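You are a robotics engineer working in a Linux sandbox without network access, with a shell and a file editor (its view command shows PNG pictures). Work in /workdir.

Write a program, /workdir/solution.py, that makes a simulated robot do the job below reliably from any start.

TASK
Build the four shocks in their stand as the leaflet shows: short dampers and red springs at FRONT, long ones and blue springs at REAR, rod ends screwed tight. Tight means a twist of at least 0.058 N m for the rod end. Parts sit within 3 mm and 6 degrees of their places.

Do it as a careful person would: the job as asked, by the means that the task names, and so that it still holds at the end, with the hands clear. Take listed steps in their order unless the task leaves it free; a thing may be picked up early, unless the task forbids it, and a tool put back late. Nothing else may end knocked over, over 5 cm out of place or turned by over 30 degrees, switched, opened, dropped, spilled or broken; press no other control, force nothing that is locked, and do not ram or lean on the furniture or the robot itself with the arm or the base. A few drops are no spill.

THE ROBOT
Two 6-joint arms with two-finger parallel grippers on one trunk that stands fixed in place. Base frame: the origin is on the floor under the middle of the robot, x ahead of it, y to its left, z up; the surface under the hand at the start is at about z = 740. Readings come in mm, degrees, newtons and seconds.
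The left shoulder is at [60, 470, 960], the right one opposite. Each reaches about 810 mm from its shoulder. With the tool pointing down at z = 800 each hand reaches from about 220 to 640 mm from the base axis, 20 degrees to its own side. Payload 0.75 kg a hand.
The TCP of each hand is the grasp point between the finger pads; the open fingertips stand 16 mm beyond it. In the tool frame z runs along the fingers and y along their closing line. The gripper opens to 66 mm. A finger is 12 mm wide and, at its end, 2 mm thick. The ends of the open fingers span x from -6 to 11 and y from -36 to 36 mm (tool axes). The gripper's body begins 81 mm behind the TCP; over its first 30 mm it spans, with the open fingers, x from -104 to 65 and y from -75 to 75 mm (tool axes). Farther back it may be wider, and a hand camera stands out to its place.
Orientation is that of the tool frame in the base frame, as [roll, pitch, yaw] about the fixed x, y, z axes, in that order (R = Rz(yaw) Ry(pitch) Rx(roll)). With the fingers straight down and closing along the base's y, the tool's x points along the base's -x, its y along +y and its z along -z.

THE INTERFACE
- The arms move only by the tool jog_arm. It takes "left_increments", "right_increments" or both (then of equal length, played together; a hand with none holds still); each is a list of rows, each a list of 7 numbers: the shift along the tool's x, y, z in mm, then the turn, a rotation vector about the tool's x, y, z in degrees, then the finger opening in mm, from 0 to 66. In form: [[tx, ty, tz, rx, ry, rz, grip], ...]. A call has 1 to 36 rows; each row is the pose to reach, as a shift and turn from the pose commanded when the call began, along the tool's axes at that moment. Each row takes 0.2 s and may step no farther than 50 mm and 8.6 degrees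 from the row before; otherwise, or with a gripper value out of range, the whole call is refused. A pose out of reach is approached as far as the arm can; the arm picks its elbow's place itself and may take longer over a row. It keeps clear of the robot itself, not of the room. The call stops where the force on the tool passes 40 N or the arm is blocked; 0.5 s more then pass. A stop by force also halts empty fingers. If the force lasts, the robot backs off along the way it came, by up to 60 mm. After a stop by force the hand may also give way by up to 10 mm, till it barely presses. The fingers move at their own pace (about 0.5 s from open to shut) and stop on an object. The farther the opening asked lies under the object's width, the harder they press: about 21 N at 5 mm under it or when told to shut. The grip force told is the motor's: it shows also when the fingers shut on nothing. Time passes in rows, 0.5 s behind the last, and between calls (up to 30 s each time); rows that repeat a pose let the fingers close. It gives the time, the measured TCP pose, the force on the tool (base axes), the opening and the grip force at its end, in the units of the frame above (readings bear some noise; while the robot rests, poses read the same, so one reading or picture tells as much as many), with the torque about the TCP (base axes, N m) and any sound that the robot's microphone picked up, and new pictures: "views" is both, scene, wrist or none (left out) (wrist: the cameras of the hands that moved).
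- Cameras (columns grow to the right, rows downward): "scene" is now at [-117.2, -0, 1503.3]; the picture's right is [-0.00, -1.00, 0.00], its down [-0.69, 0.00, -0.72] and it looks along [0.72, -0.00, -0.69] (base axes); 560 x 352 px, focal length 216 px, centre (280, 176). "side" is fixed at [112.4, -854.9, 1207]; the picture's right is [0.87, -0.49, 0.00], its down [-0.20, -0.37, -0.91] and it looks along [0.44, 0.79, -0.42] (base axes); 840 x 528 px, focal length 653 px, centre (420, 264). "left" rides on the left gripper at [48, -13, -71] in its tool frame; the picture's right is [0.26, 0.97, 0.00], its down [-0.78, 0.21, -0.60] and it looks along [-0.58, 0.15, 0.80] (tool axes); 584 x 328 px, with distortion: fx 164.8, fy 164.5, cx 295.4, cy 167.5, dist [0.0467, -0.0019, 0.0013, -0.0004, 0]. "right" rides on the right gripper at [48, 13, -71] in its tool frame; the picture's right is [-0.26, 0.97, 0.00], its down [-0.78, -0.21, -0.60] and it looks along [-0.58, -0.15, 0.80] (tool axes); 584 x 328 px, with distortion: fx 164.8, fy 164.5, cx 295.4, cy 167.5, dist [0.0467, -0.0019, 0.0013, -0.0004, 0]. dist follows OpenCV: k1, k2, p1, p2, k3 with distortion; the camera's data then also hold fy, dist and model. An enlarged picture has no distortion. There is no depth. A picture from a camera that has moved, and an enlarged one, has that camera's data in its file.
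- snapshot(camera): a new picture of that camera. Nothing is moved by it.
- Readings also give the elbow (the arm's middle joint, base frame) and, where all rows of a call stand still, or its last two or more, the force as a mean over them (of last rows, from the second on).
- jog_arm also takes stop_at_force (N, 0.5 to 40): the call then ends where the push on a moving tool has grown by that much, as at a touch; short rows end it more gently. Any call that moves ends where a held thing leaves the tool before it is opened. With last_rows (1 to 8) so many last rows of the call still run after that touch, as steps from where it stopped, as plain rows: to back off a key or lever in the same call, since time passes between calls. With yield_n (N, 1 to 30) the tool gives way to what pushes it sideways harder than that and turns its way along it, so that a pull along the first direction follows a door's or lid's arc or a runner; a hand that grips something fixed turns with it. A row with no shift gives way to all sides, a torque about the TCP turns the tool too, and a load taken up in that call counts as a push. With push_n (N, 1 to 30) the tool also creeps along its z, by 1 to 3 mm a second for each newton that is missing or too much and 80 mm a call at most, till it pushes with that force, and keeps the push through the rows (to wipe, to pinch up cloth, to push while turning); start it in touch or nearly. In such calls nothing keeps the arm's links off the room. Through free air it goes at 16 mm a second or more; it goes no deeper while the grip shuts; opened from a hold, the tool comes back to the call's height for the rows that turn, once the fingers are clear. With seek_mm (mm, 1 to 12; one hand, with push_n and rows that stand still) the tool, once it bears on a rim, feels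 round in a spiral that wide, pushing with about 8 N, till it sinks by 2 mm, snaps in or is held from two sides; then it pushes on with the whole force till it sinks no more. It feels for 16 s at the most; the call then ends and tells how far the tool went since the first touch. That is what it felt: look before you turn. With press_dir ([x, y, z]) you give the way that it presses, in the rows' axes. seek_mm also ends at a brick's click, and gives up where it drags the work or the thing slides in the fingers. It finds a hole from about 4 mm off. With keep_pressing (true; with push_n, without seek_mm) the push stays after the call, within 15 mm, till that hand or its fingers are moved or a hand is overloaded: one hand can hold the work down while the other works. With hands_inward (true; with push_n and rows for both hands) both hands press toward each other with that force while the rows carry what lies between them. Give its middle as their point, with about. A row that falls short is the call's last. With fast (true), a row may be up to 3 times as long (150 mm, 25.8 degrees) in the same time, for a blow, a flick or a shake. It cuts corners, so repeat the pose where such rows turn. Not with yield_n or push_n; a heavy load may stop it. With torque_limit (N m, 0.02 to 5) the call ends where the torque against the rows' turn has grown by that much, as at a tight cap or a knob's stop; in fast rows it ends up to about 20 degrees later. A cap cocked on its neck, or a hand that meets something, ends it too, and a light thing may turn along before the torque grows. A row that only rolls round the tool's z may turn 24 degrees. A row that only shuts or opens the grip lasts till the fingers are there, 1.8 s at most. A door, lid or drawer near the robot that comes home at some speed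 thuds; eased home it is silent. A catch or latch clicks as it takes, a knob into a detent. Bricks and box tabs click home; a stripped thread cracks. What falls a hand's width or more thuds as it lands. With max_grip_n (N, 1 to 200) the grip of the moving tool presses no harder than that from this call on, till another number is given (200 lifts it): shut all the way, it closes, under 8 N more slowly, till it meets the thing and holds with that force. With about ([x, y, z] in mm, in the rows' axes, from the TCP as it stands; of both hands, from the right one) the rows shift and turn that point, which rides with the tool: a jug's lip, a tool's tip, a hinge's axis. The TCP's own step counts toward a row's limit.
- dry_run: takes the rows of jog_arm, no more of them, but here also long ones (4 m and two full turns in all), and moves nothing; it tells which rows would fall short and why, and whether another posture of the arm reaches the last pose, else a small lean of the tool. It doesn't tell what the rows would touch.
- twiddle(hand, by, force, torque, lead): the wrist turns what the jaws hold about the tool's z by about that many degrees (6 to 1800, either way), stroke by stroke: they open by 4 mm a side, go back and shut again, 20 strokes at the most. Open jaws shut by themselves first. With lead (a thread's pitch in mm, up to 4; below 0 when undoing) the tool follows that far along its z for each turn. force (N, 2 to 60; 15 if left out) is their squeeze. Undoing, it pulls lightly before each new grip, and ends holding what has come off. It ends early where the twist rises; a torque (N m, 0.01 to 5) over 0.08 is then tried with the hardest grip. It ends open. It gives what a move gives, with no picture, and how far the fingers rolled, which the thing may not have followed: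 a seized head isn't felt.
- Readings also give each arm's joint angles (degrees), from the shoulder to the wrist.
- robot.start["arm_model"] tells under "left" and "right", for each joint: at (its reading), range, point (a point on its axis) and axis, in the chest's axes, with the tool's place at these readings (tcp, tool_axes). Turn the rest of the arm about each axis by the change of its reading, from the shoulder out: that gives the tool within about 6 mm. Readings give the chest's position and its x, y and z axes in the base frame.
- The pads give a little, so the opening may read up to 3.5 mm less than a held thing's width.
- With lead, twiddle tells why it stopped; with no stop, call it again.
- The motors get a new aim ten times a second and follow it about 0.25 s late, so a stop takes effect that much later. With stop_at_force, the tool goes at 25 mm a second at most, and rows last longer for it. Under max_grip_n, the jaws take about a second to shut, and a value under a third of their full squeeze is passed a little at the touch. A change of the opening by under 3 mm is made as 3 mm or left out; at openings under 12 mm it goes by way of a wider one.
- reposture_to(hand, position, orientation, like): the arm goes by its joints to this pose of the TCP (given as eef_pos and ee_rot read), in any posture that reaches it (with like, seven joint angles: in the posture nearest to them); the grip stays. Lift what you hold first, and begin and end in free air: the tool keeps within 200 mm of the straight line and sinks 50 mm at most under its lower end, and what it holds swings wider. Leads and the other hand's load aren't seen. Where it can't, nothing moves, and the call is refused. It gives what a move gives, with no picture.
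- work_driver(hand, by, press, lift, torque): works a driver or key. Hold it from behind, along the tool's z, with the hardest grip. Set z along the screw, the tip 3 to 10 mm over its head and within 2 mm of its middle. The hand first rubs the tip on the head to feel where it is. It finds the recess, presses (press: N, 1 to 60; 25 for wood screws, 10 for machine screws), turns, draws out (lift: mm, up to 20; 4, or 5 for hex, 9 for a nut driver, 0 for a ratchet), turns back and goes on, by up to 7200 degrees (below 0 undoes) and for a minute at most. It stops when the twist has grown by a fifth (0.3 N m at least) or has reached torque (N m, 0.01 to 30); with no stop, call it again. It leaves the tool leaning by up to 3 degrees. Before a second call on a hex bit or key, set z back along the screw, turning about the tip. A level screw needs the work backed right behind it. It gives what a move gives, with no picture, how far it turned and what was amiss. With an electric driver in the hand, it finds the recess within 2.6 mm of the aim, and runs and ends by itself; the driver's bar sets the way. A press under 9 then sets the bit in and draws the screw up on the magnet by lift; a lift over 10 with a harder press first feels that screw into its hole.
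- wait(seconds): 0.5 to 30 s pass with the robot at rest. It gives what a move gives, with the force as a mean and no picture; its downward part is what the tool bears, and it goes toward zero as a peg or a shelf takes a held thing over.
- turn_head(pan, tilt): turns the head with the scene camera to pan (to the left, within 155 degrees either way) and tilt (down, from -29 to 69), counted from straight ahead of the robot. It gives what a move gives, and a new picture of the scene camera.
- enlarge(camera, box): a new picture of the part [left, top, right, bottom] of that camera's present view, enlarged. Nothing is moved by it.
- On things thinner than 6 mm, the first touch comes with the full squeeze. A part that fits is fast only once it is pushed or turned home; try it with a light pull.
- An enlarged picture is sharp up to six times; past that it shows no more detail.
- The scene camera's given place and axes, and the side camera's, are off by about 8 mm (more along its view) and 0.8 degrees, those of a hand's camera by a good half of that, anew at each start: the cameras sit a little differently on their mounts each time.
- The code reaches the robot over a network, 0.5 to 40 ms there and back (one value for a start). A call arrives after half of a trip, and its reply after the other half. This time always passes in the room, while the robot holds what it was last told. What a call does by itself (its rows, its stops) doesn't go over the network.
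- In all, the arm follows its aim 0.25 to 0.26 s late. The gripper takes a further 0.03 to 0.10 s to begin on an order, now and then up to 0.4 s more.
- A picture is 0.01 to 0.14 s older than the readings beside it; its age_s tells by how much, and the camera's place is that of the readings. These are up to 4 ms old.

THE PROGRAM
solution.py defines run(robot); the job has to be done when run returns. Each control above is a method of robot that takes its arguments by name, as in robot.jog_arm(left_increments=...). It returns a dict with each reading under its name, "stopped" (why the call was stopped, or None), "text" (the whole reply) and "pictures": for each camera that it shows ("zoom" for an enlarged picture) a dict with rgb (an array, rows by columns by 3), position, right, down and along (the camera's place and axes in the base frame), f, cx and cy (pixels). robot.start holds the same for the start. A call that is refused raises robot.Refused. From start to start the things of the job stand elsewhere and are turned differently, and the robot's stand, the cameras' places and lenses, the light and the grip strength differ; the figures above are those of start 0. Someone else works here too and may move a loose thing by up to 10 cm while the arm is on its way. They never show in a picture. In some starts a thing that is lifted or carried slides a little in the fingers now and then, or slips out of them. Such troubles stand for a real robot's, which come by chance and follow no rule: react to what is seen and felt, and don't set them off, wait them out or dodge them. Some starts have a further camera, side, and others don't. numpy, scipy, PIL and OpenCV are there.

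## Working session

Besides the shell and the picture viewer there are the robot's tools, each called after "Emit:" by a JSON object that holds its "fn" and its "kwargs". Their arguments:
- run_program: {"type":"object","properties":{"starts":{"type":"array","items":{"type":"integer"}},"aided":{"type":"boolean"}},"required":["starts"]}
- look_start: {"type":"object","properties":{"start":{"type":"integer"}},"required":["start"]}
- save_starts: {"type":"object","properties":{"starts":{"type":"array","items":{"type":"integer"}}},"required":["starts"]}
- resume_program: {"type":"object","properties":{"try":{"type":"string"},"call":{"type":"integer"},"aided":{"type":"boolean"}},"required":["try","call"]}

Start 0 reads:
clock: 0.0
left_eef_pos: [320.8, 150.4, 1049.0]
left_ee_rot: [179.5, -0.4, 179.9]
left_contact_force: [-0.1, -0.4, 0.0]
left_wrist_torque: [-0.03, -0.01, 0.01]
left_finger_gap: 66.0
left_grip_force: 0.1
left_joint angles: [50.8, 10.8, 0.0, 78.1, 0.0, 91.7, 50.7]
left_elbow: [133.1, 381.0, 1243.1]
right_eef_pos: [336.2, -110.4, 1010.6]
right_ee_rot: [-179.4, -0.4, -179.9]
right_contact_force: [-0.6, 1.2, 0.3]
right_wrist_torque: [0.0, 0.02, 0.01]
right_finger_gap: 66.0
right_grip_force: 0.1
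right_joint angles: [52.5, 19.5, 0.0, 72.9, 0.0, 88.3, 52.4]
right_elbow: [155.1, -346.1, 1223.2]
chest position: [0.2, -0.1, 960.0]
chest axes: [[1.0, 0.0, 0.0], [0.0, 1.0, 0.0], [0.0, 0.0, 1.0]]
head pan, tilt: [0.0, 43.9]
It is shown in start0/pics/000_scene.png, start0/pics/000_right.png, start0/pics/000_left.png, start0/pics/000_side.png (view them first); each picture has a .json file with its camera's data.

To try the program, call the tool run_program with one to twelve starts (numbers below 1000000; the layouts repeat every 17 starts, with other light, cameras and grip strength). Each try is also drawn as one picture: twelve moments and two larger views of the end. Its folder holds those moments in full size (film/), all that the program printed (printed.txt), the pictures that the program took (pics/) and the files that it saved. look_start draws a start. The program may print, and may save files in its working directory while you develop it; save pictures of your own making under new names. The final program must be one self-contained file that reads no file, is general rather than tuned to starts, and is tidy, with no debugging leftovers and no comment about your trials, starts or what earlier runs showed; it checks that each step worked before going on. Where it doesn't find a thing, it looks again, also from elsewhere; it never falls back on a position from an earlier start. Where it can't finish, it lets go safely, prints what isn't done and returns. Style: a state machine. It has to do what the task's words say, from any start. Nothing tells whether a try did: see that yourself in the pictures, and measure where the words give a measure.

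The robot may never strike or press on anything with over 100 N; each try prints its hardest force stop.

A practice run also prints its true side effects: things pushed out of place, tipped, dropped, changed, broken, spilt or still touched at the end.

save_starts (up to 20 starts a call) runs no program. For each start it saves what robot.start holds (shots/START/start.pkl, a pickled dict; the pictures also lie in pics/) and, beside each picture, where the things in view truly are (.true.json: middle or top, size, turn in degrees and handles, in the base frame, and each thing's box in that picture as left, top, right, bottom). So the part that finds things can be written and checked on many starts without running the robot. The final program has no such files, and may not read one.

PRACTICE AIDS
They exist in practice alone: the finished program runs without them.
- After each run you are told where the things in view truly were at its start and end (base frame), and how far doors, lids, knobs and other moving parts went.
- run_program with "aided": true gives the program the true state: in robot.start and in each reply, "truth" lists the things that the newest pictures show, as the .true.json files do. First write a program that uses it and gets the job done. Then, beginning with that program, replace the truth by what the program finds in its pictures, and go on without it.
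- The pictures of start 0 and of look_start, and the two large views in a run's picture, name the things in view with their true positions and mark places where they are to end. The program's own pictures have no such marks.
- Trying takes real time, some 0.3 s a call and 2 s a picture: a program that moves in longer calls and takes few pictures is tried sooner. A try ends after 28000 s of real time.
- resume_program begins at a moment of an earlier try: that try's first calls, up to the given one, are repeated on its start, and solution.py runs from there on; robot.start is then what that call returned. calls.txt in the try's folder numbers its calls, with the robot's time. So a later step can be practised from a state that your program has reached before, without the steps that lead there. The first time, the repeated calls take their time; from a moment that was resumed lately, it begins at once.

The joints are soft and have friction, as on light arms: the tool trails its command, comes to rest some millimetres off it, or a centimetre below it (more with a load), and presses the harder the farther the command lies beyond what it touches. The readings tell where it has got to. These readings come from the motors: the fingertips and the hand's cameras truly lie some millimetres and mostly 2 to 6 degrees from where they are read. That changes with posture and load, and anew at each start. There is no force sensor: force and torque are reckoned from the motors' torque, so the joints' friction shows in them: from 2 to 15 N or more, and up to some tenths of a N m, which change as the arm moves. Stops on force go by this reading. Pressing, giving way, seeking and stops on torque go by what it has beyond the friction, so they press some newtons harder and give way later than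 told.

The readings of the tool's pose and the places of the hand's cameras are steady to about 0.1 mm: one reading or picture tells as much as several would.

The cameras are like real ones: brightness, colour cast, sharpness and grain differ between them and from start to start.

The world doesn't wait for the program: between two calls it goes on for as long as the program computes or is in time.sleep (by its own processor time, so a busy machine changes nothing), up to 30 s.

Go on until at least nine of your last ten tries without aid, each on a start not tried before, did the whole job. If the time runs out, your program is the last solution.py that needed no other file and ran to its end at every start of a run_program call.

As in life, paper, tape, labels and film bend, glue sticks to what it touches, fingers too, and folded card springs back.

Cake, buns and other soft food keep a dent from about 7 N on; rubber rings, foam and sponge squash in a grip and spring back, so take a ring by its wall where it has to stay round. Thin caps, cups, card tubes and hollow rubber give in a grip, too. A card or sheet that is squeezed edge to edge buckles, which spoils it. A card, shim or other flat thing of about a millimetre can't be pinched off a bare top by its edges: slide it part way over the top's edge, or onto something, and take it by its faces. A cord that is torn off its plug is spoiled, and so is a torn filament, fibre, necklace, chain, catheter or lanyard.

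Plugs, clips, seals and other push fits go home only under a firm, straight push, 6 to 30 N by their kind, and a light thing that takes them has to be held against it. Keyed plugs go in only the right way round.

```bash
cd /workdir; ls -laR . | head -60; for f in start0/pics/*.json; do echo $f; cat $f; echo; done; nproc; free -g; python3 -V
```

```text
.:
total 16
drwxr-xr-x  4 agent agent 4096 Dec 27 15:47 .
drwxr-xr-x 22 root  root  4096 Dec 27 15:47 ..
drwxr-xr-x  2 agent agent 4096 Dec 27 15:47 pics
drwxr-xr-x  3 agent agent 4096 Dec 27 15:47 start0

./pics:
total 8
drwxr-xr-x 2 agent agent 4096 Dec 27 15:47 .
drwxr-xr-x 4 agent agent 4096 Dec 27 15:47 ..

./start0:
total 12
drwxr-xr-x 3 agent agent 4096 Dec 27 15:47 .
drwxr-xr-x 4 agent agent 4096 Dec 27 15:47 ..
drwxr-xr-x 2 agent agent 4096 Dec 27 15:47 pics

./start0/pics:
total 1488
drwxr-xr-x 2 agent agent   4096 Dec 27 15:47 .
drwxr-xr-x 3 agent agent   4096 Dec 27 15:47 ..
-rw-r--r-- 1 agent agent    274 Jan  1  1970 000_left.json
-rw-r--r-- 1 agent agent 274885 Jan  1  1970 000_left.png
-rw-r--r-- 1 agent agent    275 Jan  1  1970 000_right.json
-rw-r--r-- 1 agent agent 273637 Jan  1  1970 000_right.png
-rw-r--r-- 1 agent agent    194 Jan  1  1970 000_scene.json
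-rw-r--r-- 1 agent agent 248940 Jan  1  1970 000_scene.png
-rw-r--r-- 1 agent agent    195 Jan  1  1970 000_side.json
-rw-r--r-- 1 agent agent 696081 Jan  1  1970 000_side.png
start0/pics/000_left.json
{"position": [274.2, 136.8, 1120.2], "right": [-0.254, 0.9672, 0.0106], "down": [0.7792, 0.1981, 0.5947], "along": [0.5731, 0.1593, -0.8039], "f": 164.8, "cx": 295.4, "cy": 167.5, "fy": 164.5, "dist": [0.0467, -0.0019, 0.0013, -0.0004, 0], "model": "radial", "age_s": 0.042}
start0/pics/000_right.json
{"position": [289.0, -97.0, 1081.1], "right": [0.2554, 0.9667, -0.011], "down": [0.7792, -0.199, 0.5943], "along": [0.5723, -0.1603, -0.8042], "f": 164.8, "cx": 295.4, "cy": 167.5, "fy": 164.5, "dist": [0.0467, -0.0019, 0.0013, -0.0004, 0], "model": "radial", "age_s": 0.025}
start0/pics/000_scene.json
{"position": [-117.2, -0.0, 1503.3], "right": [-0.0002, -1.0, 0.0], "down": [-0.6934, 0.0001, -0.7205], "along": [0.7205, -0.0001, -0.6934], "f": 216.2, "cx": 280.0, "cy": 176.0, "age_s": 0.031}
start0/pics/000_side.json
{"position": [112.4, -854.9, 1207.0], "right": [0.8723, -0.489, 0.0], "down": [-0.2048, -0.3654, -0.9081], "along": [0.444, 0.7921, -0.4188], "f": 653.2, "cx": 420.0, "cy": 264.0, "age_s": 0.083}
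2
               total        used        free      shared  buff/cache   available
Mem:               3           0           3           0           0           3
Swap:              0           0           0
Python 3.13.15
```

View /workdir/start0/pics/000_scene.png

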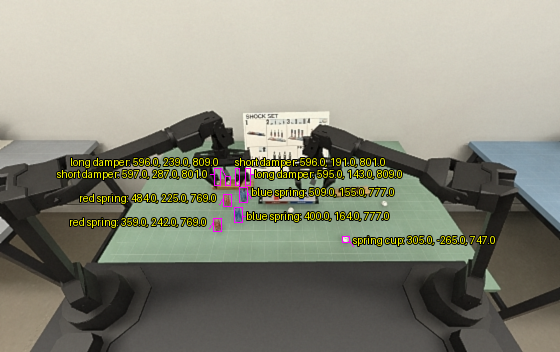

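View /workdir/start0/pics/000_right.png

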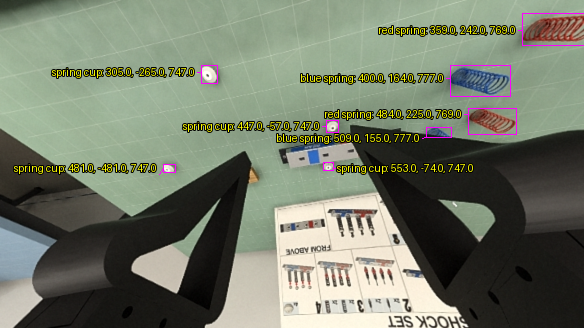

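View /workdir/start0/pics/000_left.png

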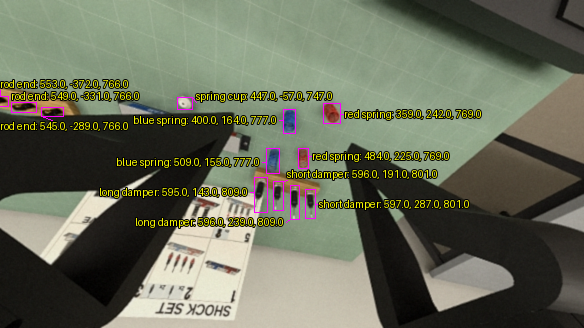

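View /workdir/start0/pics/000_side.png

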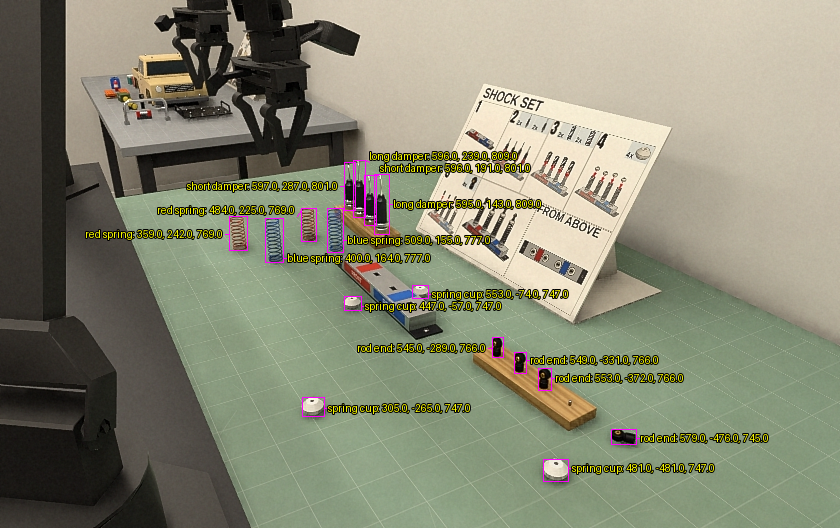

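Emit:
{"fn": "save_starts", "kwargs": {"starts": [0,1,2,3,4,5,6,7,8,9,10,11,12,13,14,15,16]}}

```text
shots/0: start.pkl, pics/000_scene.true.json, pics/000_right.true.json, pics/000_left.true.json, pics/000_side.true.json
shots/1: start.pkl, pics/000_scene.true.json, pics/000_right.true.json, pics/000_left.true.json, pics/000_side.true.json
shots/2: start.pkl, pics/000_scene.true.json, pics/000_right.true.json, pics/000_left.true.json, pics/000_side.true.json
shots/3: start.pkl, pics/000_scene.true.json, pics/000_right.true.json, pics/000_left.true.json, pics/000_side.true.json
shots/4: start.pkl, pics/000_scene.true.json, pics/000_right.true.json, pics/000_left.true.json, pics/000_side.true.json
shots/5: start.pkl, pics/000_scene.true.json, pics/000_right.true.json, pics/000_left.true.json, pics/000_side.true.json
shots/6: start.pkl, pics/000_scene.true.json, pics/000_right.true.json, pics/000_left.true.json, pics/000_side.true.json
shots/7: start.pkl, pics/000_scene.true.json, pics/000_right.true.json, pics/000_left.true.json, pics/000_side.true.json
shots/8: start.pkl, pics/000_scene.true.json, pics/000_right.true.json, pics/000_left.true.json, pics/000_side.true.json
shots/9: start.pkl, pics/000_scene.true.json, pics/000_right.true.json, pics/000_left.true.json, pics/000_side.true.json
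shots/10: start.pkl, pics/000_scene.true.json, pics/000_right.true.json, pics/000_left.true.json, pics/000_side.true.json
shots/11: start.pkl, pics/000_scene.true.json, pics/000_right.true.json, pics/000_left.true.json, pics/000_side.true.json
shots/12: start.pkl, pics/000_scene.true.json, pics/000_right.true.json, pics/000_left.true.json, pics/000_side.true.json
shots/13: start.pkl, pics/000_scene.true.json, pics/000_right.true.json, pics/000_left.true.json, pics/000_side.true.json
shots/14: start.pkl, pics/000_scene.true.json, pics/000_right.true.json, pics/000_left.true.json, pics/000_side.true.json
shots/15: start.pkl, pics/000_scene.true.json, pics/000_right.true.json, pics/000_left.true.json, pics/000_side.true.json
shots/16: start.pkl, pics/000_scene.true.json, pics/000_right.true.json, pics/000_left.true.json, pics/000_side.true.json
```

```bash
cd /workdir; ls -R shots | head -40; cat shots/0/pics/*side*.true.json; pip list 2>/dev/null; which gcc g++ cc
```

```text
shots:
0
1
10
11
12
13
14
15
16
2
3
4
5
6
7
8
9

shots/0:
pics
start.pkl

shots/0/pics:
000_left.json
000_left.png
000_left.true.json
000_right.json
000_right.png
000_right.true.json
000_scene.json
000_scene.png
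000_scene.true.json
000_side.json
000_side.png
000_side.true.json

shots/1:
pics
start.pkl
{"time_s": 0.0, "things": [{"name": "short damper", "centre": [596.0, 191.0, 801.0], "size": [26.0, 26.0, 108.0], "yaw": -100.0, "tilt": 0, "foot_top_z": [747.0, 855.0], "box": [364, 175, 376, 225]}, {"name": "red spring", "centre": [484.0, 225.0, 769.0], "size": [25.0, 25.0, 58.0], "yaw": -122.0, "tilt": 0, "foot_top_z": [740.0, 798.0], "box": [301, 208, 316, 241]}, {"name": "spring cup", "centre": [481.0, -481.0, 747.0], "size": [25.0, 25.0, 14.0], "yaw": -16.0, "tilt": 0, "foot_top_z": [740.0, 754.0], "box": [543, 459, 568, 481]}, {"name": "short damper", "centre": [597.0, 287.0, 801.0], "size": [26.0, 26.0, 108.0], "yaw": -93.0, "tilt": 0, "foot_top_z": [747.0, 855.0], "box": [344, 162, 355, 210]}, {"name": "red spring", "centre": [359.0, 242.0, 769.0], "size": [25.0, 25.0, 58.0], "yaw": -51.0, "tilt": 0, "foot_top_z": [740.0, 798.0], "box": [229, 216, 247, 250]}, {"name": "spring cup", "centre": [553.0, -74.0, 747.0], "size": [25.0, 25.0, 14.0], "yaw": 103.0, "tilt": 0, "foot_top_z": [740.0, 754.0], "box": [412, 285, 428, 298]}, {"name": "long damper", "centre": [596.0, 239.0, 809.0], "size": [26.0, 26.0, 124.0], "yaw": -86.0, "tilt": 0, "foot_top_z": [747.0, 871.0], "box": [353, 160, 365, 217]}, {"name": "blue spring", "centre": [400.0, 164.0, 777.0], "size": [25.0, 25.0, 74.0], "yaw": 67.0, "tilt": 0, "foot_top_z": [740.0, 814.0], "box": [265, 218, 283, 262]}, {"name": "spring cup", "centre": [305.0, -265.0, 747.0], "size": [25.0, 25.0, 14.0], "yaw": -77.0, "tilt": 0, "foot_top_z": [740.0, 754.0], "box": [302, 397, 324, 416]}, {"name": "long damper", "centre": [595.0, 143.0, 809.0], "size": [26.0, 26.0, 124.0], "yaw": -79.0, "tilt": 0, "foot_top_z": [747.0, 871.0], "box": [374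, 174, 389, 234]}, {"name": "blue spring", "centre": [509.0, 155.0, 777.0], "size": [25.0, 25.0, 74.0], "yaw": 105.0, "tilt": 0, "foot_top_z": [740.0, 814.0], "box": [327, 208, 343, 252]}, {"name": "spring cup", "centre": [447.0, -57.0, 747.0], "size": [25.0, 25.0, 14.0], "yaw": -5.0, "tilt": 0, "foot_top_z": [740.0, 754.0], "box": [344, 296, 361, 310]}, {"name": "rod end", "centre": [545.0, -289.0, 766.0], "size": [14.0, 11.0, 25.0], "yaw": -97.0, "tilt": 0, "foot_top_z": [754.0, 779.0], "box": [492, 337, 503, 357]}, {"name": "rod end", "centre": [549.0, -331.0, 766.0], "size": [14.0, 11.0, 25.0], "yaw": -87.0, "tilt": 0, "foot_top_z": [754.0, 779.0], "box": [514, 352, 526, 373]}, {"name": "rod end", "centre": [553.0, -372.0, 766.0], "size": [14.0, 11.0, 25.0], "yaw": -77.0, "tilt": 0, "foot_top_z": [754.0, 779.0], "box": [538, 368, 551, 390]}, {"name": "rod end", "centre": [579.0, -476.0, 745.0], "size": [14.0, 11.0, 25.0], "yaw": -148.0, "tilt": 95, "foot_top_z": [738.0, 752.0], "box": [611, 429, 636, 444]}]}which: no gcc in (/usr/local/sbin:/usr/local/bin:/usr/sbin:/usr/bin:/sbin:/bin)
which: no g++ in (/usr/local/sbin:/usr/local/bin:/usr/sbin:/usr/bin:/sbin:/bin)
which: no cc in (/usr/local/sbin:/usr/local/bin:/usr/sbin:/usr/bin:/sbin:/bin)
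```

```bash
cd /workdir; python3 -c "
import pickle,numpy as np,scipy,cv2,PIL
print(np.__version__,scipy.__version__,cv2.__version__,PIL.__version__)
s=pickle.load(open('shots/0/start.pkl','rb'))
for k,v in s.items():
    if k=='pictures':
        for c,p in v.items(): print(c,{a:(b if a!='rgb' else b.shape) for a,b in p.items()})
    else: print(k,repr(v))
"
python3 - <<'E'
import json,glob
for s in range(17):
    T={}
    for f in glob.glob(f'/workdir/shots/{s}/pics/*.true.json'):
        for t in json.load(open(f))['things']:
            T[(t['name'],tuple(t['centre']))]=t
    print('---',s,len(T))
    for k in sorted(T): print('  ',k[0],T[k]['centre'],T[k]['yaw'],T[k]['tilt'],T[k]['foot_top_z'], {a:b for a,b in T[k].items() if a not in('name','centre','yaw','tilt','foot_top_z','box','size')})
E
```

```text
2.3.5 1.16.1 4.12.0 12.3.0
stopped None
text 'clock: 0.0\nleft_eef_pos: [320.8, 150.4, 1049.0]\nleft_ee_rot: [179.5, -0.4, 179.9]\nleft_contact_force: [-0.1, -0.4, 0.0]\nleft_wrist_torque: [-0.03, -0.01, 0.01]\nleft_finger_gap: 66.0\nleft_grip_force: 0.1\nleft_joint angles: [50.8, 10.8, 0.0, 78.1, 0.0, 91.7, 50.7]\nleft_elbow: [133.1, 381.0, 1243.1]\nright_eef_pos: [336.2, -110.4, 1010.6]\nright_ee_rot: [-179.4, -0.4, -179.9]\nright_contact_force: [-0.6, 1.2, 0.3]\nright_wrist_torque: [0.0, 0.02, 0.01]\nright_finger_gap: 66.0\nright_grip_force: 0.1\nright_joint angles: [52.5, 19.5, 0.0, 72.9, 0.0, 88.3, 52.4]\nright_elbow: [155.1, -346.1, 1223.2]\nchest position: [0.2, -0.1, 960.0]\nchest axes: [[1.0, 0.0, 0.0], [0.0, 1.0, 0.0], [0.0, 0.0, 1.0]]\nhead pan, tilt: [0.0, 43.9]'
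clock 0.0
left_eef_pos [320.8, 150.4, 1049.0]
left_ee_rot [179.5, -0.4, 179.9]
left_contact_force [-0.1, -0.4, 0.0]
left_wrist_torque [-0.03, -0.01, 0.01]
left_finger_gap 66.0
left_grip_force 0.1
left_joint angles [50.8, 10.8, 0.0, 78.1, 0.0, 91.7, 50.7]
left_elbow [133.1, 381.0, 1243.1]
right_eef_pos [336.2, -110.4, 1010.6]
right_ee_rot [-179.4, -0.4, -179.9]
right_contact_force [-0.6, 1.2, 0.3]
right_wrist_torque [0.0, 0.02, 0.01]
right_finger_gap 66.0
right_grip_force 0.1
right_joint angles [52.5, 19.5, 0.0, 72.9, 0.0, 88.3, 52.4]
right_elbow [155.1, -346.1, 1223.2]
chest position [0.2, -0.1, 960.0]
chest axes [[1.0, 0.0, 0.0], [0.0, 1.0, 0.0], [0.0, 0.0, 1.0]]
head pan, tilt [0.0, 43.9]
scene {'position': array([-117.2,   -0. , 1503.3]), 'right': array([-2.e-04, -1.e+00,  0.e+00]), 'down': array([-6.934e-01,  1.000e-04, -7.205e-01]), 'along': array([ 7.205e-01, -1.000e-04, -6.934e-01]), 'f': 216.2, 'cx': 280.0, 'cy': 176.0, 'age_s': 0.031, 'rgb': (352, 560, 3)}
right {'position': array([ 289. ,  -97. , 1081.1]), 'right': array([ 0.2554,  0.9667, -0.011 ]), 'down': array([ 0.7792, -0.199 ,  0.5943]), 'along': array([ 0.5723, -0.1603, -0.8042]), 'f': 164.8, 'cx': 295.4, 'cy': 167.5, 'fy': 164.5, 'dist': array([ 0.0467, -0.0019,  0.0013, -0.0004,  0.    ]), 'model': 'radial', 'age_s': 0.025, 'rgb': (328, 584, 3)}
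left {'position': array([ 274.2,  136.8, 1120.2]), 'right': array([-0.254 ,  0.9672,  0.0106]), 'down': array([0.7792, 0.1981, 0.5947]), 'along': array([ 0.5731,  0.1593, -0.8039]), 'f': 164.8, 'cx': 295.4, 'cy': 167.5, 'fy': 164.5, 'dist': array([ 0.0467, -0.0019,  0.0013, -0.0004,  0.    ]), 'model': 'radial', 'age_s': 0.042, 'rgb': (328, 584, 3)}
side {'position': array([ 112.4, -854.9, 1207. ]), 'right': array([ 0.8723, -0.489 ,  0.    ]), 'down': array([-0.2048, -0.3654, -0.9081]), 'along': array([ 0.444 ,  0.7921, -0.4188]), 'f': 653.2, 'cx': 420.0, 'cy': 264.0, 'age_s': 0.083, 'rgb': (528, 840, 3)}
arm_model {'left': {'at': [50.8, 10.84, 0.0, 78.14, -0.02, 91.69, 50.67], 'range': [[-175.0, 175.0], [-104.0, 70.0], [0.0, 0.0], [2.0, 178.0], [-175.0, 175.0], [-105.0, 126.0], [-175.0, 175.0]], 'point': [[60.0, 470.0, -48.0], [60.0, 470.0, 0.0], [60.0, 470.0, 0.0], [132.6, 380.9, 283.4], [259.0, 226.0, 287.0], [322.2, 148.5, 288.8], [321.5, 149.5, 184.0]], 'axis': [[0.0, 0.0, -1.0], [0.7749, 0.6321, 0.0], [0.0, 0.0, 0.0], [0.7749, 0.6321, 0.0], [-0.632, 0.7748, -0.0178], [0.7749, 0.6321, 0.0004], [0.0071, -0.0094, 0.9999]], 'slides': [False, False, False, False, False, False, False], 'tcp': [320.9, 150.4, 89.0], 'tool_axes': [[-1.0, 0.0014, 0.0063], [0.0014, 1.0, 0.0094], [-0.0063, 0.0094, -0.9999]]}, 'right': {'at': [52.46, 19.5, 0.0, 72.92, 0.01, 88.31, 52.35], 'range': [[-175.0, 175.0], [-104.0, 70.0], [0.0, 0.0], [2.0, 178.0], [-175.0, 175.0], [-105.0, 126.0], [-175.0, 175.0]], 'point': [[60.0, -470.0, -48.1], [60.0, -470.0, 0.0], [60.0, -470.0, 0.0], [155.2, -346.1, 262.9], [277.0, -187.6, 254.4], [337.8, -108.4, 250.2], [337.0, -109.4, 145.5]], 'axis': [[0.0, 0.0, 1.0], [-0.793, 0.6093, 0.0], [0.0, 0.0, 0.0], [-0.793, 0.6093, 0.0], [0.6087, 0.7923, -0.0423], [-0.793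, 0.6093, 0.0001], [-0.0079, -0.01, -0.9999]], 'slides': [False, False, False, False, False, False, False], 'tcp': [336.3, -110.4, 50.5], 'tool_axes': [[-1.0, -0.0011, 0.0071], [-0.0012, 0.9999, -0.01], [-0.0071, -0.01, -0.9999]]}}
--- 0 16
   blue spring [400.0, 164.0, 777.0] 67.0 0 [740.0, 814.0] {}
   blue spring [509.0, 155.0, 777.0] 105.0 0 [740.0, 814.0] {}
   long damper [595.0, 143.0, 809.0] -79.0 0 [747.0, 871.0] {}
   long damper [596.0, 239.0, 809.0] -86.0 0 [747.0, 871.0] {}
   red spring [359.0, 242.0, 769.0] -51.0 0 [740.0, 798.0] {}
   red spring [484.0, 225.0, 769.0] -122.0 0 [740.0, 798.0] {}
   rod end [545.0, -289.0, 766.0] -97.0 0 [754.0, 779.0] {}
   rod end [549.0, -331.0, 766.0] -87.0 0 [754.0, 779.0] {}
   rod end [553.0, -372.0, 766.0] -77.0 0 [754.0, 779.0] {}
   rod end [579.0, -476.0, 745.0] -148.0 95 [738.0, 752.0] {}
   short damper [596.0, 191.0, 801.0] -100.0 0 [747.0, 855.0] {}
   short damper [597.0, 287.0, 801.0] -93.0 0 [747.0, 855.0] {}
   spring cup [305.0, -265.0, 747.0] -77.0 0 [740.0, 754.0] {}
   spring cup [447.0, -57.0, 747.0] -5.0 0 [740.0, 754.0] {}
   spring cup [481.0, -481.0, 747.0] -16.0 0 [740.0, 754.0] {}
   spring cup [553.0, -74.0, 747.0] 103.0 0 [740.0, 754.0] {}
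--- 1 16
   blue spring [344.0, 189.0, 777.0] 20.0 0 [740.0, 814.0] {}
   blue spring [425.0, 287.0, 777.0] -10.0 0 [740.0, 814.0] {}
   long damper [594.0, 245.0, 809.0] -81.0 0 [747.0, 871.0] {}
   long damper [598.0, 341.0, 809.0] -88.0 0 [747.0, 871.0] {}
   red spring [374.0, 322.0, 769.0] -57.0 0 [740.0, 798.0] {}
   red spring [441.0, 344.0, 769.0] -120.0 0 [740.0, 798.0] {}
   rod end [512.0, -223.0, 759.0] -139.0 96 [751.0, 767.0] {}
   rod end [516.0, -313.0, 745.0] 177.0 95 [738.0, 752.0] {}
   rod end [522.0, -143.0, 766.0] -97.0 0 [754.0, 779.0] {}
   rod end [526.0, -185.0, 766.0] -87.0 0 [754.0, 779.0] {}
   short damper [596.0, 293.0, 801.0] -102.0 0 [747.0, 855.0] {}
   short damper [600.0, 389.0, 801.0] -95.0 0 [747.0, 855.0] {}
   spring cup [392.0, -359.0, 747.0] -53.0 0 [740.0, 754.0] {}
   spring cup [417.0, -38.0, 747.0] 115.0 0 [740.0, 754.0] {}
   spring cup [597.0, -228.0, 747.0] -47.0 0 [740.0, 754.0] {}
   spring cup [602.0, 122.0, 747.0] -13.0 0 [740.0, 754.0] {}
--- 2 16
   blue spring [351.0, 360.0, 777.0] 151.0 0 [740.0, 814.0] {}
   blue spring [450.0, 200.0, 777.0] 44.0 0 [740.0, 814.0] {}
   long damper [573.0, 255.0, 809.0] -78.0 0 [747.0, 871.0] {}
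   long damper [585.0, 160.0, 809.0] -71.0 0 [747.0, 871.0] {}
   red spring [384.0, 177.0, 769.0] -61.0 0 [740.0, 798.0] {}
   red spring [529.0, 420.0, 769.0] 0.0 0 [740.0, 798.0] {}
   rod end [619.0, -311.0, 747.0] 170.0 85 [738.0, 755.0] {}
   rod end [624.0, -237.0, 766.0] -86.0 0 [754.0, 779.0] {}
   rod end [627.0, -195.0, 766.0] -96.0 0 [754.0, 779.0] {}
   rod end [632.0, -136.0, 759.0] -139.0 98 [751.0, 767.0] {}
   short damper [567.0, 303.0, 801.0] -85.0 0 [747.0, 855.0] {}
   short damper [579.0, 208.0, 801.0] -92.0 0 [747.0, 855.0] {}
   spring cup [317.0, -309.0, 747.0] 107.0 0 [740.0, 754.0] {}
   spring cup [449.0, -130.0, 747.0] -70.0 0 [740.0, 754.0] {}
   spring cup [566.0, -348.0, 747.0] 82.0 0 [740.0, 754.0] {}
   spring cup [573.0, 73.0, 747.0] 161.0 0 [740.0, 754.0] {}
--- 3 16
   blue spring [425.0, 101.0, 777.0] 51.0 0 [740.0, 814.0] {}
   blue spring [468.0, 249.0, 777.0] 110.0 0 [740.0, 814.0] {}
   long damper [604.0, 200.0, 809.0] -79.0 0 [747.0, 871.0] {}
   long damper [605.0, 296.0, 809.0] -86.0 0 [747.0, 871.0] {}
   red spring [503.0, 310.0, 769.0] 16.0 0 [740.0, 798.0] {}
   red spring [645.0, 128.0, 769.0] -111.0 0 [740.0, 798.0] {}
   rod end [573.0, -176.0, 766.0] -80.0 0 [754.0, 779.0] {}
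   rod end [597.0, -200.0, 759.0] 76.0 96 [752.0, 766.0] {}
   rod end [625.0, -433.0, 745.0] 135.0 95 [738.0, 752.0] {}
   rod end [631.0, -299.0, 759.0] -52.0 95 [753.0, 766.0] {}
   short damper [605.0, 248.0, 801.0] -100.0 0 [747.0, 855.0] {}
   short damper [606.0, 344.0, 801.0] -93.0 0 [747.0, 855.0] {}
   spring cup [389.0, -129.0, 747.0] 166.0 0 [740.0, 754.0] {}
   spring cup [496.0, 50.0, 747.0] 97.0 0 [740.0, 754.0] {}
   spring cup [518.0, -366.0, 747.0] 93.0 0 [740.0, 754.0] {}
   spring cup [712.0, -239.0, 747.0] 115.0 0 [740.0, 754.0] {}
--- 4 16
   blue spring [376.0, 173.0, 777.0] 156.0 0 [740.0, 814.0] {}
   blue spring [437.0, 304.0, 777.0] 113.0 0 [740.0, 814.0] {}
   long damper [551.0, 258.0, 809.0] -86.0 0 [747.0, 871.0] {}
   long damper [564.0, 353.0, 809.0] -93.0 0 [747.0, 871.0] {}
   red spring [446.0, 366.0, 769.0] -53.0 0 [740.0, 798.0] {}
   red spring [455.0, 241.0, 769.0] -96.0 0 [740.0, 798.0] {}
   rod end [509.0, -242.0, 766.0] -52.0 0 [754.0, 779.0] {}
   rod end [530.0, -278.0, 766.0] -42.0 0 [754.0, 779.0] {}
   rod end [576.0, -85.0, 745.0] -108.0 95 [738.0, 752.0] {}
   rod end [577.0, -62.0, 745.0] 161.0 95 [738.0, 752.0] {}
   short damper [558.0, 305.0, 801.0] -107.0 0 [747.0, 855.0] {}
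   short damper [571.0, 400.0, 801.0] -100.0 0 [747.0, 855.0] {}
   spring cup [408.0, -44.0, 747.0] 144.0 0 [740.0, 754.0] {}
   spring cup [561.0, 25.0, 747.0] -175.0 0 [740.0, 754.0] {}
   spring cup [582.0, -346.0, 747.0] -107.0 0 [740.0, 754.0] {}
   spring cup [752.0, -324.0, 747.0] -158.0 0 [740.0, 754.0] {}
--- 5 16
   blue spring [391.0, 185.0, 777.0] 170.0 0 [740.0, 814.0] {}
   blue spring [471.0, 393.0, 777.0] 84.0 0 [740.0, 814.0] {}
   long damper [578.0, 405.0, 809.0] -77.0 0 [747.0, 871.0] {}
   long damper [591.0, 310.0, 809.0] -70.0 0 [747.0, 871.0] {}
   red spring [377.0, 372.0, 769.0] -39.0 0 [740.0, 798.0] {}
   red spring [439.0, 236.0, 769.0] 78.0 0 [740.0, 798.0] {}
   rod end [586.0, -134.0, 766.0] -98.0 0 [754.0, 779.0] {}
   rod end [589.0, -176.0, 766.0] -88.0 0 [754.0, 779.0] {}
   rod end [592.0, -218.0, 766.0] -78.0 0 [754.0, 779.0] {}
   rod end [595.0, -260.0, 766.0] -68.0 0 [754.0, 779.0] {}
   short damper [572.0, 452.0, 801.0] -84.0 0 [747.0, 855.0] {}
   short damper [585.0, 357.0, 801.0] -91.0 0 [747.0, 855.0] {}
   spring cup [326.0, 25.0, 747.0] 74.0 0 [740.0, 754.0] {}
   spring cup [409.0, 54.0, 747.0] 172.0 0 [740.0, 754.0] {}
   spring cup [476.0, -146.0, 747.0] 128.0 0 [740.0, 754.0] {}
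   spring cup [498.0, -60.0, 747.0] 93.0 0 [740.0, 754.0] {}
--- 6 16
   blue spring [556.0, 187.0, 777.0] 96.0 0 [740.0, 814.0] {}
   blue spring [566.0, 143.0, 777.0] 73.0 0 [740.0, 814.0] {}
   long damper [586.0, 242.0, 809.0] -77.0 0 [747.0, 871.0] {}
   long damper [586.0, 338.0, 809.0] -84.0 0 [747.0, 871.0] {}
   red spring [505.0, 410.0, 769.0] 6.0 0 [740.0, 798.0] {}
   red spring [507.0, 216.0, 769.0] -60.0 0 [740.0, 798.0] {}
   rod end [574.0, -355.0, 745.0] 47.0 95 [738.0, 752.0] {}
   rod end [575.0, -165.0, 745.0] -156.0 95 [738.0, 752.0] {}
   rod end [692.0, -248.0, 766.0] -120.0 0 [754.0, 779.0] {}
   rod end [712.0, -203.0, 759.0] -8.0 95 [752.0, 766.0] {}
   short damper [585.0, 386.0, 801.0] -91.0 0 [747.0, 855.0] {}
   short damper [586.0, 290.0, 801.0] -98.0 0 [747.0, 855.0] {}
   spring cup [445.0, 44.0, 747.0] -109.0 0 [740.0, 754.0] {}
   spring cup [502.0, -365.0, 747.0] -138.0 0 [740.0, 754.0] {}
   spring cup [561.0, -222.0, 747.0] 30.0 0 [740.0, 754.0] {}
   spring cup [571.0, -100.0, 747.0] 92.0 0 [740.0, 754.0] {}
--- 7 16
   blue spring [357.0, 257.0, 777.0] 121.0 0 [740.0, 814.0] {}
   blue spring [387.0, 135.0, 777.0] 64.0 0 [740.0, 814.0] {}
   long damper [591.0, 287.0, 809.0] -77.0 0 [747.0, 871.0] {}
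   long damper [605.0, 192.0, 809.0] -70.0 0 [747.0, 871.0] {}
   red spring [409.0, 357.0, 769.0] -47.0 0 [740.0, 798.0] {}
   red spring [522.0, 267.0, 769.0] -67.0 0 [740.0, 798.0] {}
   rod end [526.0, -295.0, 766.0] -99.0 0 [754.0, 779.0] {}
   rod end [542.0, -266.0, 759.0] -98.0 95 [753.0, 766.0] {}
   rod end [578.0, -235.0, 759.0] 104.0 100 [750.0, 767.0] {}
   rod end [642.0, -85.0, 747.0] -51.0 85 [738.0, 755.0] {}
   short damper [584.0, 334.0, 801.0] -84.0 0 [747.0, 855.0] {}
   short damper [598.0, 239.0, 801.0] -91.0 0 [747.0, 855.0] {}
   spring cup [329.0, -97.0, 747.0] -126.0 0 [740.0, 754.0] {}
   spring cup [444.0, -13.0, 747.0] 38.0 0 [740.0, 754.0] {}
   spring cup [596.0, -66.0, 747.0] 43.0 0 [740.0, 754.0] {}
   spring cup [610.0, 57.0, 747.0] 163.0 0 [740.0, 754.0] {}
--- 8 16
   blue spring [385.0, 242.0, 777.0] 131.0 0 [740.0, 814.0] {}
   blue spring [454.0, 240.0, 777.0] 118.0 0 [740.0, 814.0] {}
   long damper [566.0, 236.0, 809.0] -89.0 0 [747.0, 871.0] {}
   long damper [584.0, 330.0, 809.0] -96.0 0 [747.0, 871.0] {}
   red spring [438.0, 369.0, 769.0] -56.0 0 [740.0, 798.0] {}
   red spring [498.0, 290.0, 769.0] -73.0 0 [740.0, 798.0] {}
   rod end [516.0, -200.0, 766.0] -120.0 0 [754.0, 779.0] {}
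   rod end [542.0, -167.0, 766.0] -130.0 0 [754.0, 779.0] {}
   rod end [567.0, -134.0, 766.0] -140.0 0 [754.0, 779.0] {}
   rod end [608.0, -350.0, 745.0] -116.0 95 [738.0, 752.0] {}
   short damper [575.0, 283.0, 801.0] -110.0 0 [747.0, 855.0] {}
   short damper [594.0, 377.0, 801.0] -103.0 0 [747.0, 855.0] {}
   spring cup [291.0, -203.0, 747.0] -137.0 0 [740.0, 754.0] {}
   spring cup [476.0, -359.0, 747.0] 169.0 0 [740.0, 754.0] {}
   spring cup [536.0, -354.0, 747.0] -136.0 0 [740.0, 754.0] {}
   spring cup [575.0, 25.0, 747.0] 7.0 0 [740.0, 754.0] {}
--- 9 16
   blue spring [443.0, 345.0, 777.0] 141.0 0 [740.0, 814.0] {}
   blue spring [598.0, 118.0, 777.0] -97.0 0 [740.0, 814.0] {}
   long damper [570.0, 260.0, 809.0] -86.0 0 [747.0, 871.0] {}
   long damper [584.0, 355.0, 809.0] -93.0 0 [747.0, 871.0] {}
   red spring [474.0, 404.0, 769.0] 18.0 0 [740.0, 798.0] {}
   red spring [596.0, 176.0, 769.0] -132.0 0 [740.0, 798.0] {}
   rod end [576.0, -97.0, 745.0] -165.0 95 [738.0, 752.0] {}
   rod end [604.0, -301.0, 759.0] -152.0 95 [753.0, 766.0] {}
   rod end [629.0, -257.0, 766.0] -101.0 0 [754.0, 779.0] {}
   rod end [643.0, -217.0, 766.0] -111.0 0 [754.0, 779.0] {}
   short damper [577.0, 307.0, 801.0] -107.0 0 [747.0, 855.0] {}
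   short damper [591.0, 402.0, 801.0] -100.0 0 [747.0, 855.0] {}
   spring cup [353.0, -209.0, 747.0] 39.0 0 [740.0, 754.0] {}
   spring cup [406.0, 73.0, 747.0] 103.0 0 [740.0, 754.0] {}
   spring cup [499.0, -317.0, 747.0] 11.0 0 [740.0, 754.0] {}
   spring cup [611.0, -16.0, 747.0] 43.0 0 [740.0, 754.0] {}
--- 10 16
   blue spring [426.0, 213.0, 777.0] 160.0 0 [740.0, 814.0] {}
   blue spring [546.0, 392.0, 777.0] 151.0 0 [740.0, 814.0] {}
   long damper [588.0, 265.0, 809.0] -77.0 0 [747.0, 871.0] {}
   long damper [601.0, 170.0, 809.0] -70.0 0 [747.0, 871.0] {}
   red spring [412.0, 276.0, 769.0] -96.0 0 [740.0, 798.0] {}
   red spring [416.0, 445.0, 769.0] -14.0 0 [740.0, 798.0] {}
   rod end [458.0, -152.0, 766.0] -91.0 0 [754.0, 779.0] {}
   rod end [460.0, -203.0, 759.0] 90.0 95 [753.0, 766.0] {}
   rod end [474.0, -235.0, 766.0] -71.0 0 [754.0, 779.0] {}
   rod end [580.0, -326.0, 745.0] 44.0 95 [738.0, 752.0] {}
   short damper [581.0, 312.0, 801.0] -84.0 0 [747.0, 855.0] {}
   short damper [594.0, 217.0, 801.0] -91.0 0 [747.0, 855.0] {}
   spring cup [303.0, 37.0, 747.0] -56.0 0 [740.0, 754.0] {}
   spring cup [308.0, -237.0, 747.0] -71.0 0 [740.0, 754.0] {}
   spring cup [394.0, -22.0, 747.0] 95.0 0 [740.0, 754.0] {}
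   spring cup [739.0, -298.0, 747.0] -151.0 0 [740.0, 754.0] {}
--- 11 16
   blue spring [362.0, 68.0, 777.0] 1.0 0 [740.0, 814.0] {}
   blue spring [432.0, 200.0, 777.0] 113.0 0 [740.0, 814.0] {}
   long damper [599.0, 183.0, 809.0] -95.0 0 [747.0, 871.0] {}
   long damper [628.0, 275.0, 809.0] -102.0 0 [747.0, 871.0] {}
   red spring [397.0, 123.0, 769.0] -67.0 0 [740.0, 798.0] {}
   red spring [456.0, 287.0, 769.0] -18.0 0 [740.0, 798.0] {}
   rod end [459.0, -273.0, 766.0] -81.0 0 [754.0, 779.0] {}
   rod end [467.0, -314.0, 766.0] -71.0 0 [754.0, 779.0] {}
   rod end [475.0, -355.0, 766.0] -61.0 0 [754.0, 779.0] {}
   rod end [561.0, -217.0, 745.0] 158.0 95 [738.0, 752.0] {}
   short damper [614.0, 229.0, 801.0] -116.0 0 [747.0, 855.0] {}
   short damper [642.0, 321.0, 801.0] -109.0 0 [747.0, 855.0] {}
   spring cup [355.0, -157.0, 747.0] -175.0 0 [740.0, 754.0] {}
   spring cup [552.0, -263.0, 747.0] 71.0 0 [740.0, 754.0] {}
   spring cup [581.0, -151.0, 747.0] -105.0 0 [740.0, 754.0] {}
   spring cup [607.0, -5.0, 747.0] 79.0 0 [740.0, 754.0] {}
--- 12 16
   blue spring [348.0, 76.0, 777.0] 47.0 0 [740.0, 814.0] {}
   blue spring [514.0, 329.0, 777.0] 152.0 0 [740.0, 814.0] {}
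   long damper [566.0, 195.0, 809.0] -83.0 0 [747.0, 871.0] {}
   long damper [569.0, 100.0, 809.0] -76.0 0 [747.0, 871.0] {}
   red spring [466.0, 200.0, 769.0] 94.0 0 [740.0, 798.0] {}
   red spring [567.0, 418.0, 769.0] 130.0 0 [740.0, 798.0] {}
   rod end [562.0, -367.0, 745.0] 19.0 95 [738.0, 752.0] {}
   rod end [575.0, -294.0, 759.0] -6.0 95 [753.0, 766.0] {}
   rod end [586.0, -163.0, 745.0] -162.0 95 [738.0, 752.0] {}
   rod end [593.0, -242.0, 766.0] -94.0 0 [754.0, 779.0] {}
   short damper [564.0, 243.0, 801.0] -90.0 0 [747.0, 855.0] {}
   short damper [568.0, 147.0, 801.0] -97.0 0 [747.0, 855.0] {}
   spring cup [369.0, -395.0, 747.0] -72.0 0 [740.0, 754.0] {}
   spring cup [399.0, 3.0, 747.0] -110.0 0 [740.0, 754.0] {}
   spring cup [417.0, -321.0, 747.0] -69.0 0 [740.0, 754.0] {}
   spring cup [498.0, -188.0, 747.0] 66.0 0 [740.0, 754.0] {}
--- 13 16
   blue spring [380.0, 322.0, 777.0] 102.0 0 [740.0, 814.0] {}
   blue spring [400.0, 124.0, 777.0] 80.0 0 [740.0, 814.0] {}
   long damper [610.0, 217.0, 809.0] -76.0 0 [747.0, 871.0] {}
   long damper [626.0, 123.0, 809.0] -69.0 0 [747.0, 871.0] {}
   red spring [460.0, 184.0, 769.0] -67.0 0 [740.0, 798.0] {}
   red spring [503.0, 386.0, 769.0] -2.0 0 [740.0, 798.0] {}
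   rod end [472.0, -347.0, 747.0] 51.0 85 [738.0, 755.0] {}
   rod end [510.0, -378.0, 766.0] -80.0 0 [754.0, 779.0] {}
   rod end [521.0, -295.0, 766.0] -100.0 0 [754.0, 779.0] {}
   rod end [527.0, -253.0, 766.0] -110.0 0 [754.0, 779.0] {}
   short damper [602.0, 265.0, 801.0] -83.0 0 [747.0, 855.0] {}
   short damper [618.0, 170.0, 801.0] -90.0 0 [747.0, 855.0] {}
   spring cup [371.0, -222.0, 747.0] 12.0 0 [740.0, 754.0] {}
   spring cup [595.0, -106.0, 747.0] -141.0 0 [740.0, 754.0] {}
   spring cup [613.0, -50.0, 747.0] 101.0 0 [740.0, 754.0] {}
   spring cup [645.0, -302.0, 747.0] 177.0 0 [740.0, 754.0] {}
--- 14 16
   blue spring [349.0, 176.0, 777.0] 84.0 0 [740.0, 814.0] {}
   blue spring [528.0, 207.0, 777.0] 27.0 0 [740.0, 814.0] {}
   long damper [603.0, 175.0, 809.0] -81.0 0 [747.0, 871.0] {}
   long damper [609.0, 271.0, 809.0] -88.0 0 [747.0, 871.0] {}
   red spring [405.0, 235.0, 769.0] -50.0 0 [740.0, 798.0] {}
   red spring [541.0, 408.0, 769.0] -47.0 0 [740.0, 798.0] {}
   rod end [512.0, -272.0, 766.0] -98.0 0 [754.0, 779.0] {}
   rod end [535.0, -191.0, 766.0] -118.0 0 [754.0, 779.0] {}
   rod end [536.0, -237.0, 759.0] -170.0 95 [753.0, 766.0] {}
   rod end [591.0, -396.0, 745.0] 81.0 95 [738.0, 752.0] {}
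   short damper [606.0, 223.0, 801.0] -102.0 0 [747.0, 855.0] {}
   short damper [611.0, 319.0, 801.0] -95.0 0 [747.0, 855.0] {}
   spring cup [368.0, 30.0, 747.0] 40.0 0 [740.0, 754.0] {}
   spring cup [405.0, -244.0, 747.0] -101.0 0 [740.0, 754.0] {}
   spring cup [441.0, -3.0, 747.0] 111.0 0 [740.0, 754.0] {}
   spring cup [614.0, -119.0, 747.0] -18.0 0 [740.0, 754.0] {}
--- 15 16
   blue spring [348.0, 80.0, 777.0] 37.0 0 [740.0, 814.0] {}
   blue spring [409.0, 158.0, 777.0] 114.0 0 [740.0, 814.0] {}
   long damper [558.0, 173.0, 809.0] -90.0 0 [747.0, 871.0] {}
   long damper [579.0, 267.0, 809.0] -97.0 0 [747.0, 871.0] {}
   red spring [445.0, 241.0, 769.0] -101.0 0 [740.0, 798.0] {}
   red spring [480.0, 347.0, 769.0] -9.0 0 [740.0, 798.0] {}
   rod end [570.0, -168.0, 745.0] 71.0 95 [738.0, 752.0] {}
   rod end [586.0, -405.0, 766.0] -74.0 0 [754.0, 779.0] {}
   rod end [587.0, -363.0, 766.0] -84.0 0 [754.0, 779.0] {}
   rod end [588.0, -321.0, 766.0] -94.0 0 [754.0, 779.0] {}
   short damper [569.0, 220.0, 801.0] -111.0 0 [747.0, 855.0] {}
   short damper [589.0, 314.0, 801.0] -104.0 0 [747.0, 855.0] {}
   spring cup [363.0, -373.0, 747.0] -34.0 0 [740.0, 754.0] {}
   spring cup [435.0, -255.0, 747.0] -145.0 0 [740.0, 754.0] {}
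   spring cup [481.0, -306.0, 747.0] -163.0 0 [740.0, 754.0] {}
   spring cup [574.0, -54.0, 747.0] 89.0 0 [740.0, 754.0] {}
--- 16 16
   blue spring [377.0, 136.0, 777.0] 45.0 0 [740.0, 814.0] {}
   blue spring [417.0, 189.0, 777.0] 112.0 0 [740.0, 814.0] {}
   long damper [553.0, 183.0, 809.0] -89.0 0 [747.0, 871.0] {}
   long damper [572.0, 277.0, 809.0] -96.0 0 [747.0, 871.0] {}
   red spring [383.0, 235.0, 769.0] -79.0 0 [740.0, 798.0] {}
   red spring [500.0, 396.0, 769.0] -14.0 0 [740.0, 798.0] {}
   rod end [570.0, -293.0, 766.0] -81.0 0 [754.0, 779.0] {}
   rod end [578.0, -334.0, 766.0] -71.0 0 [754.0, 779.0] {}
   rod end [588.0, -82.0, 745.0] 66.0 95 [738.0, 752.0] {}
   rod end [602.0, -371.0, 759.0] 120.0 99 [751.0, 767.0] {}
   short damper [563.0, 230.0, 801.0] -110.0 0 [747.0, 855.0] {}
   short damper [582.0, 324.0, 801.0] -103.0 0 [747.0, 855.0] {}
   spring cup [406.0, 7.0, 747.0] 88.0 0 [740.0, 754.0] {}
   spring cup [459.0, -351.0, 747.0] -62.0 0 [740.0, 754.0] {}
   spring cup [535.0, -193.0, 747.0] -132.0 0 [740.0, 754.0] {}
   spring cup [710.0, -220.0, 747.0] -35.0 0 [740.0, 754.0] {}
```

```bash
cd /workdir; mkdir -p v; python3 - <<'E'
from PIL import Image
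ims=[Image.open(f'shots/{s}/pics/000_side.png') for s in range(17)]
for k in range(0,17,6):
    M=Image.new('RGB',(840*2,528*3))
    for i,im in enumerate(ims[k:k+6]): M.paste(im,((i%2)*840,(i//2)*528))
    M.save(f'v/side{k}.png')
E
```

```text
(no output)
```

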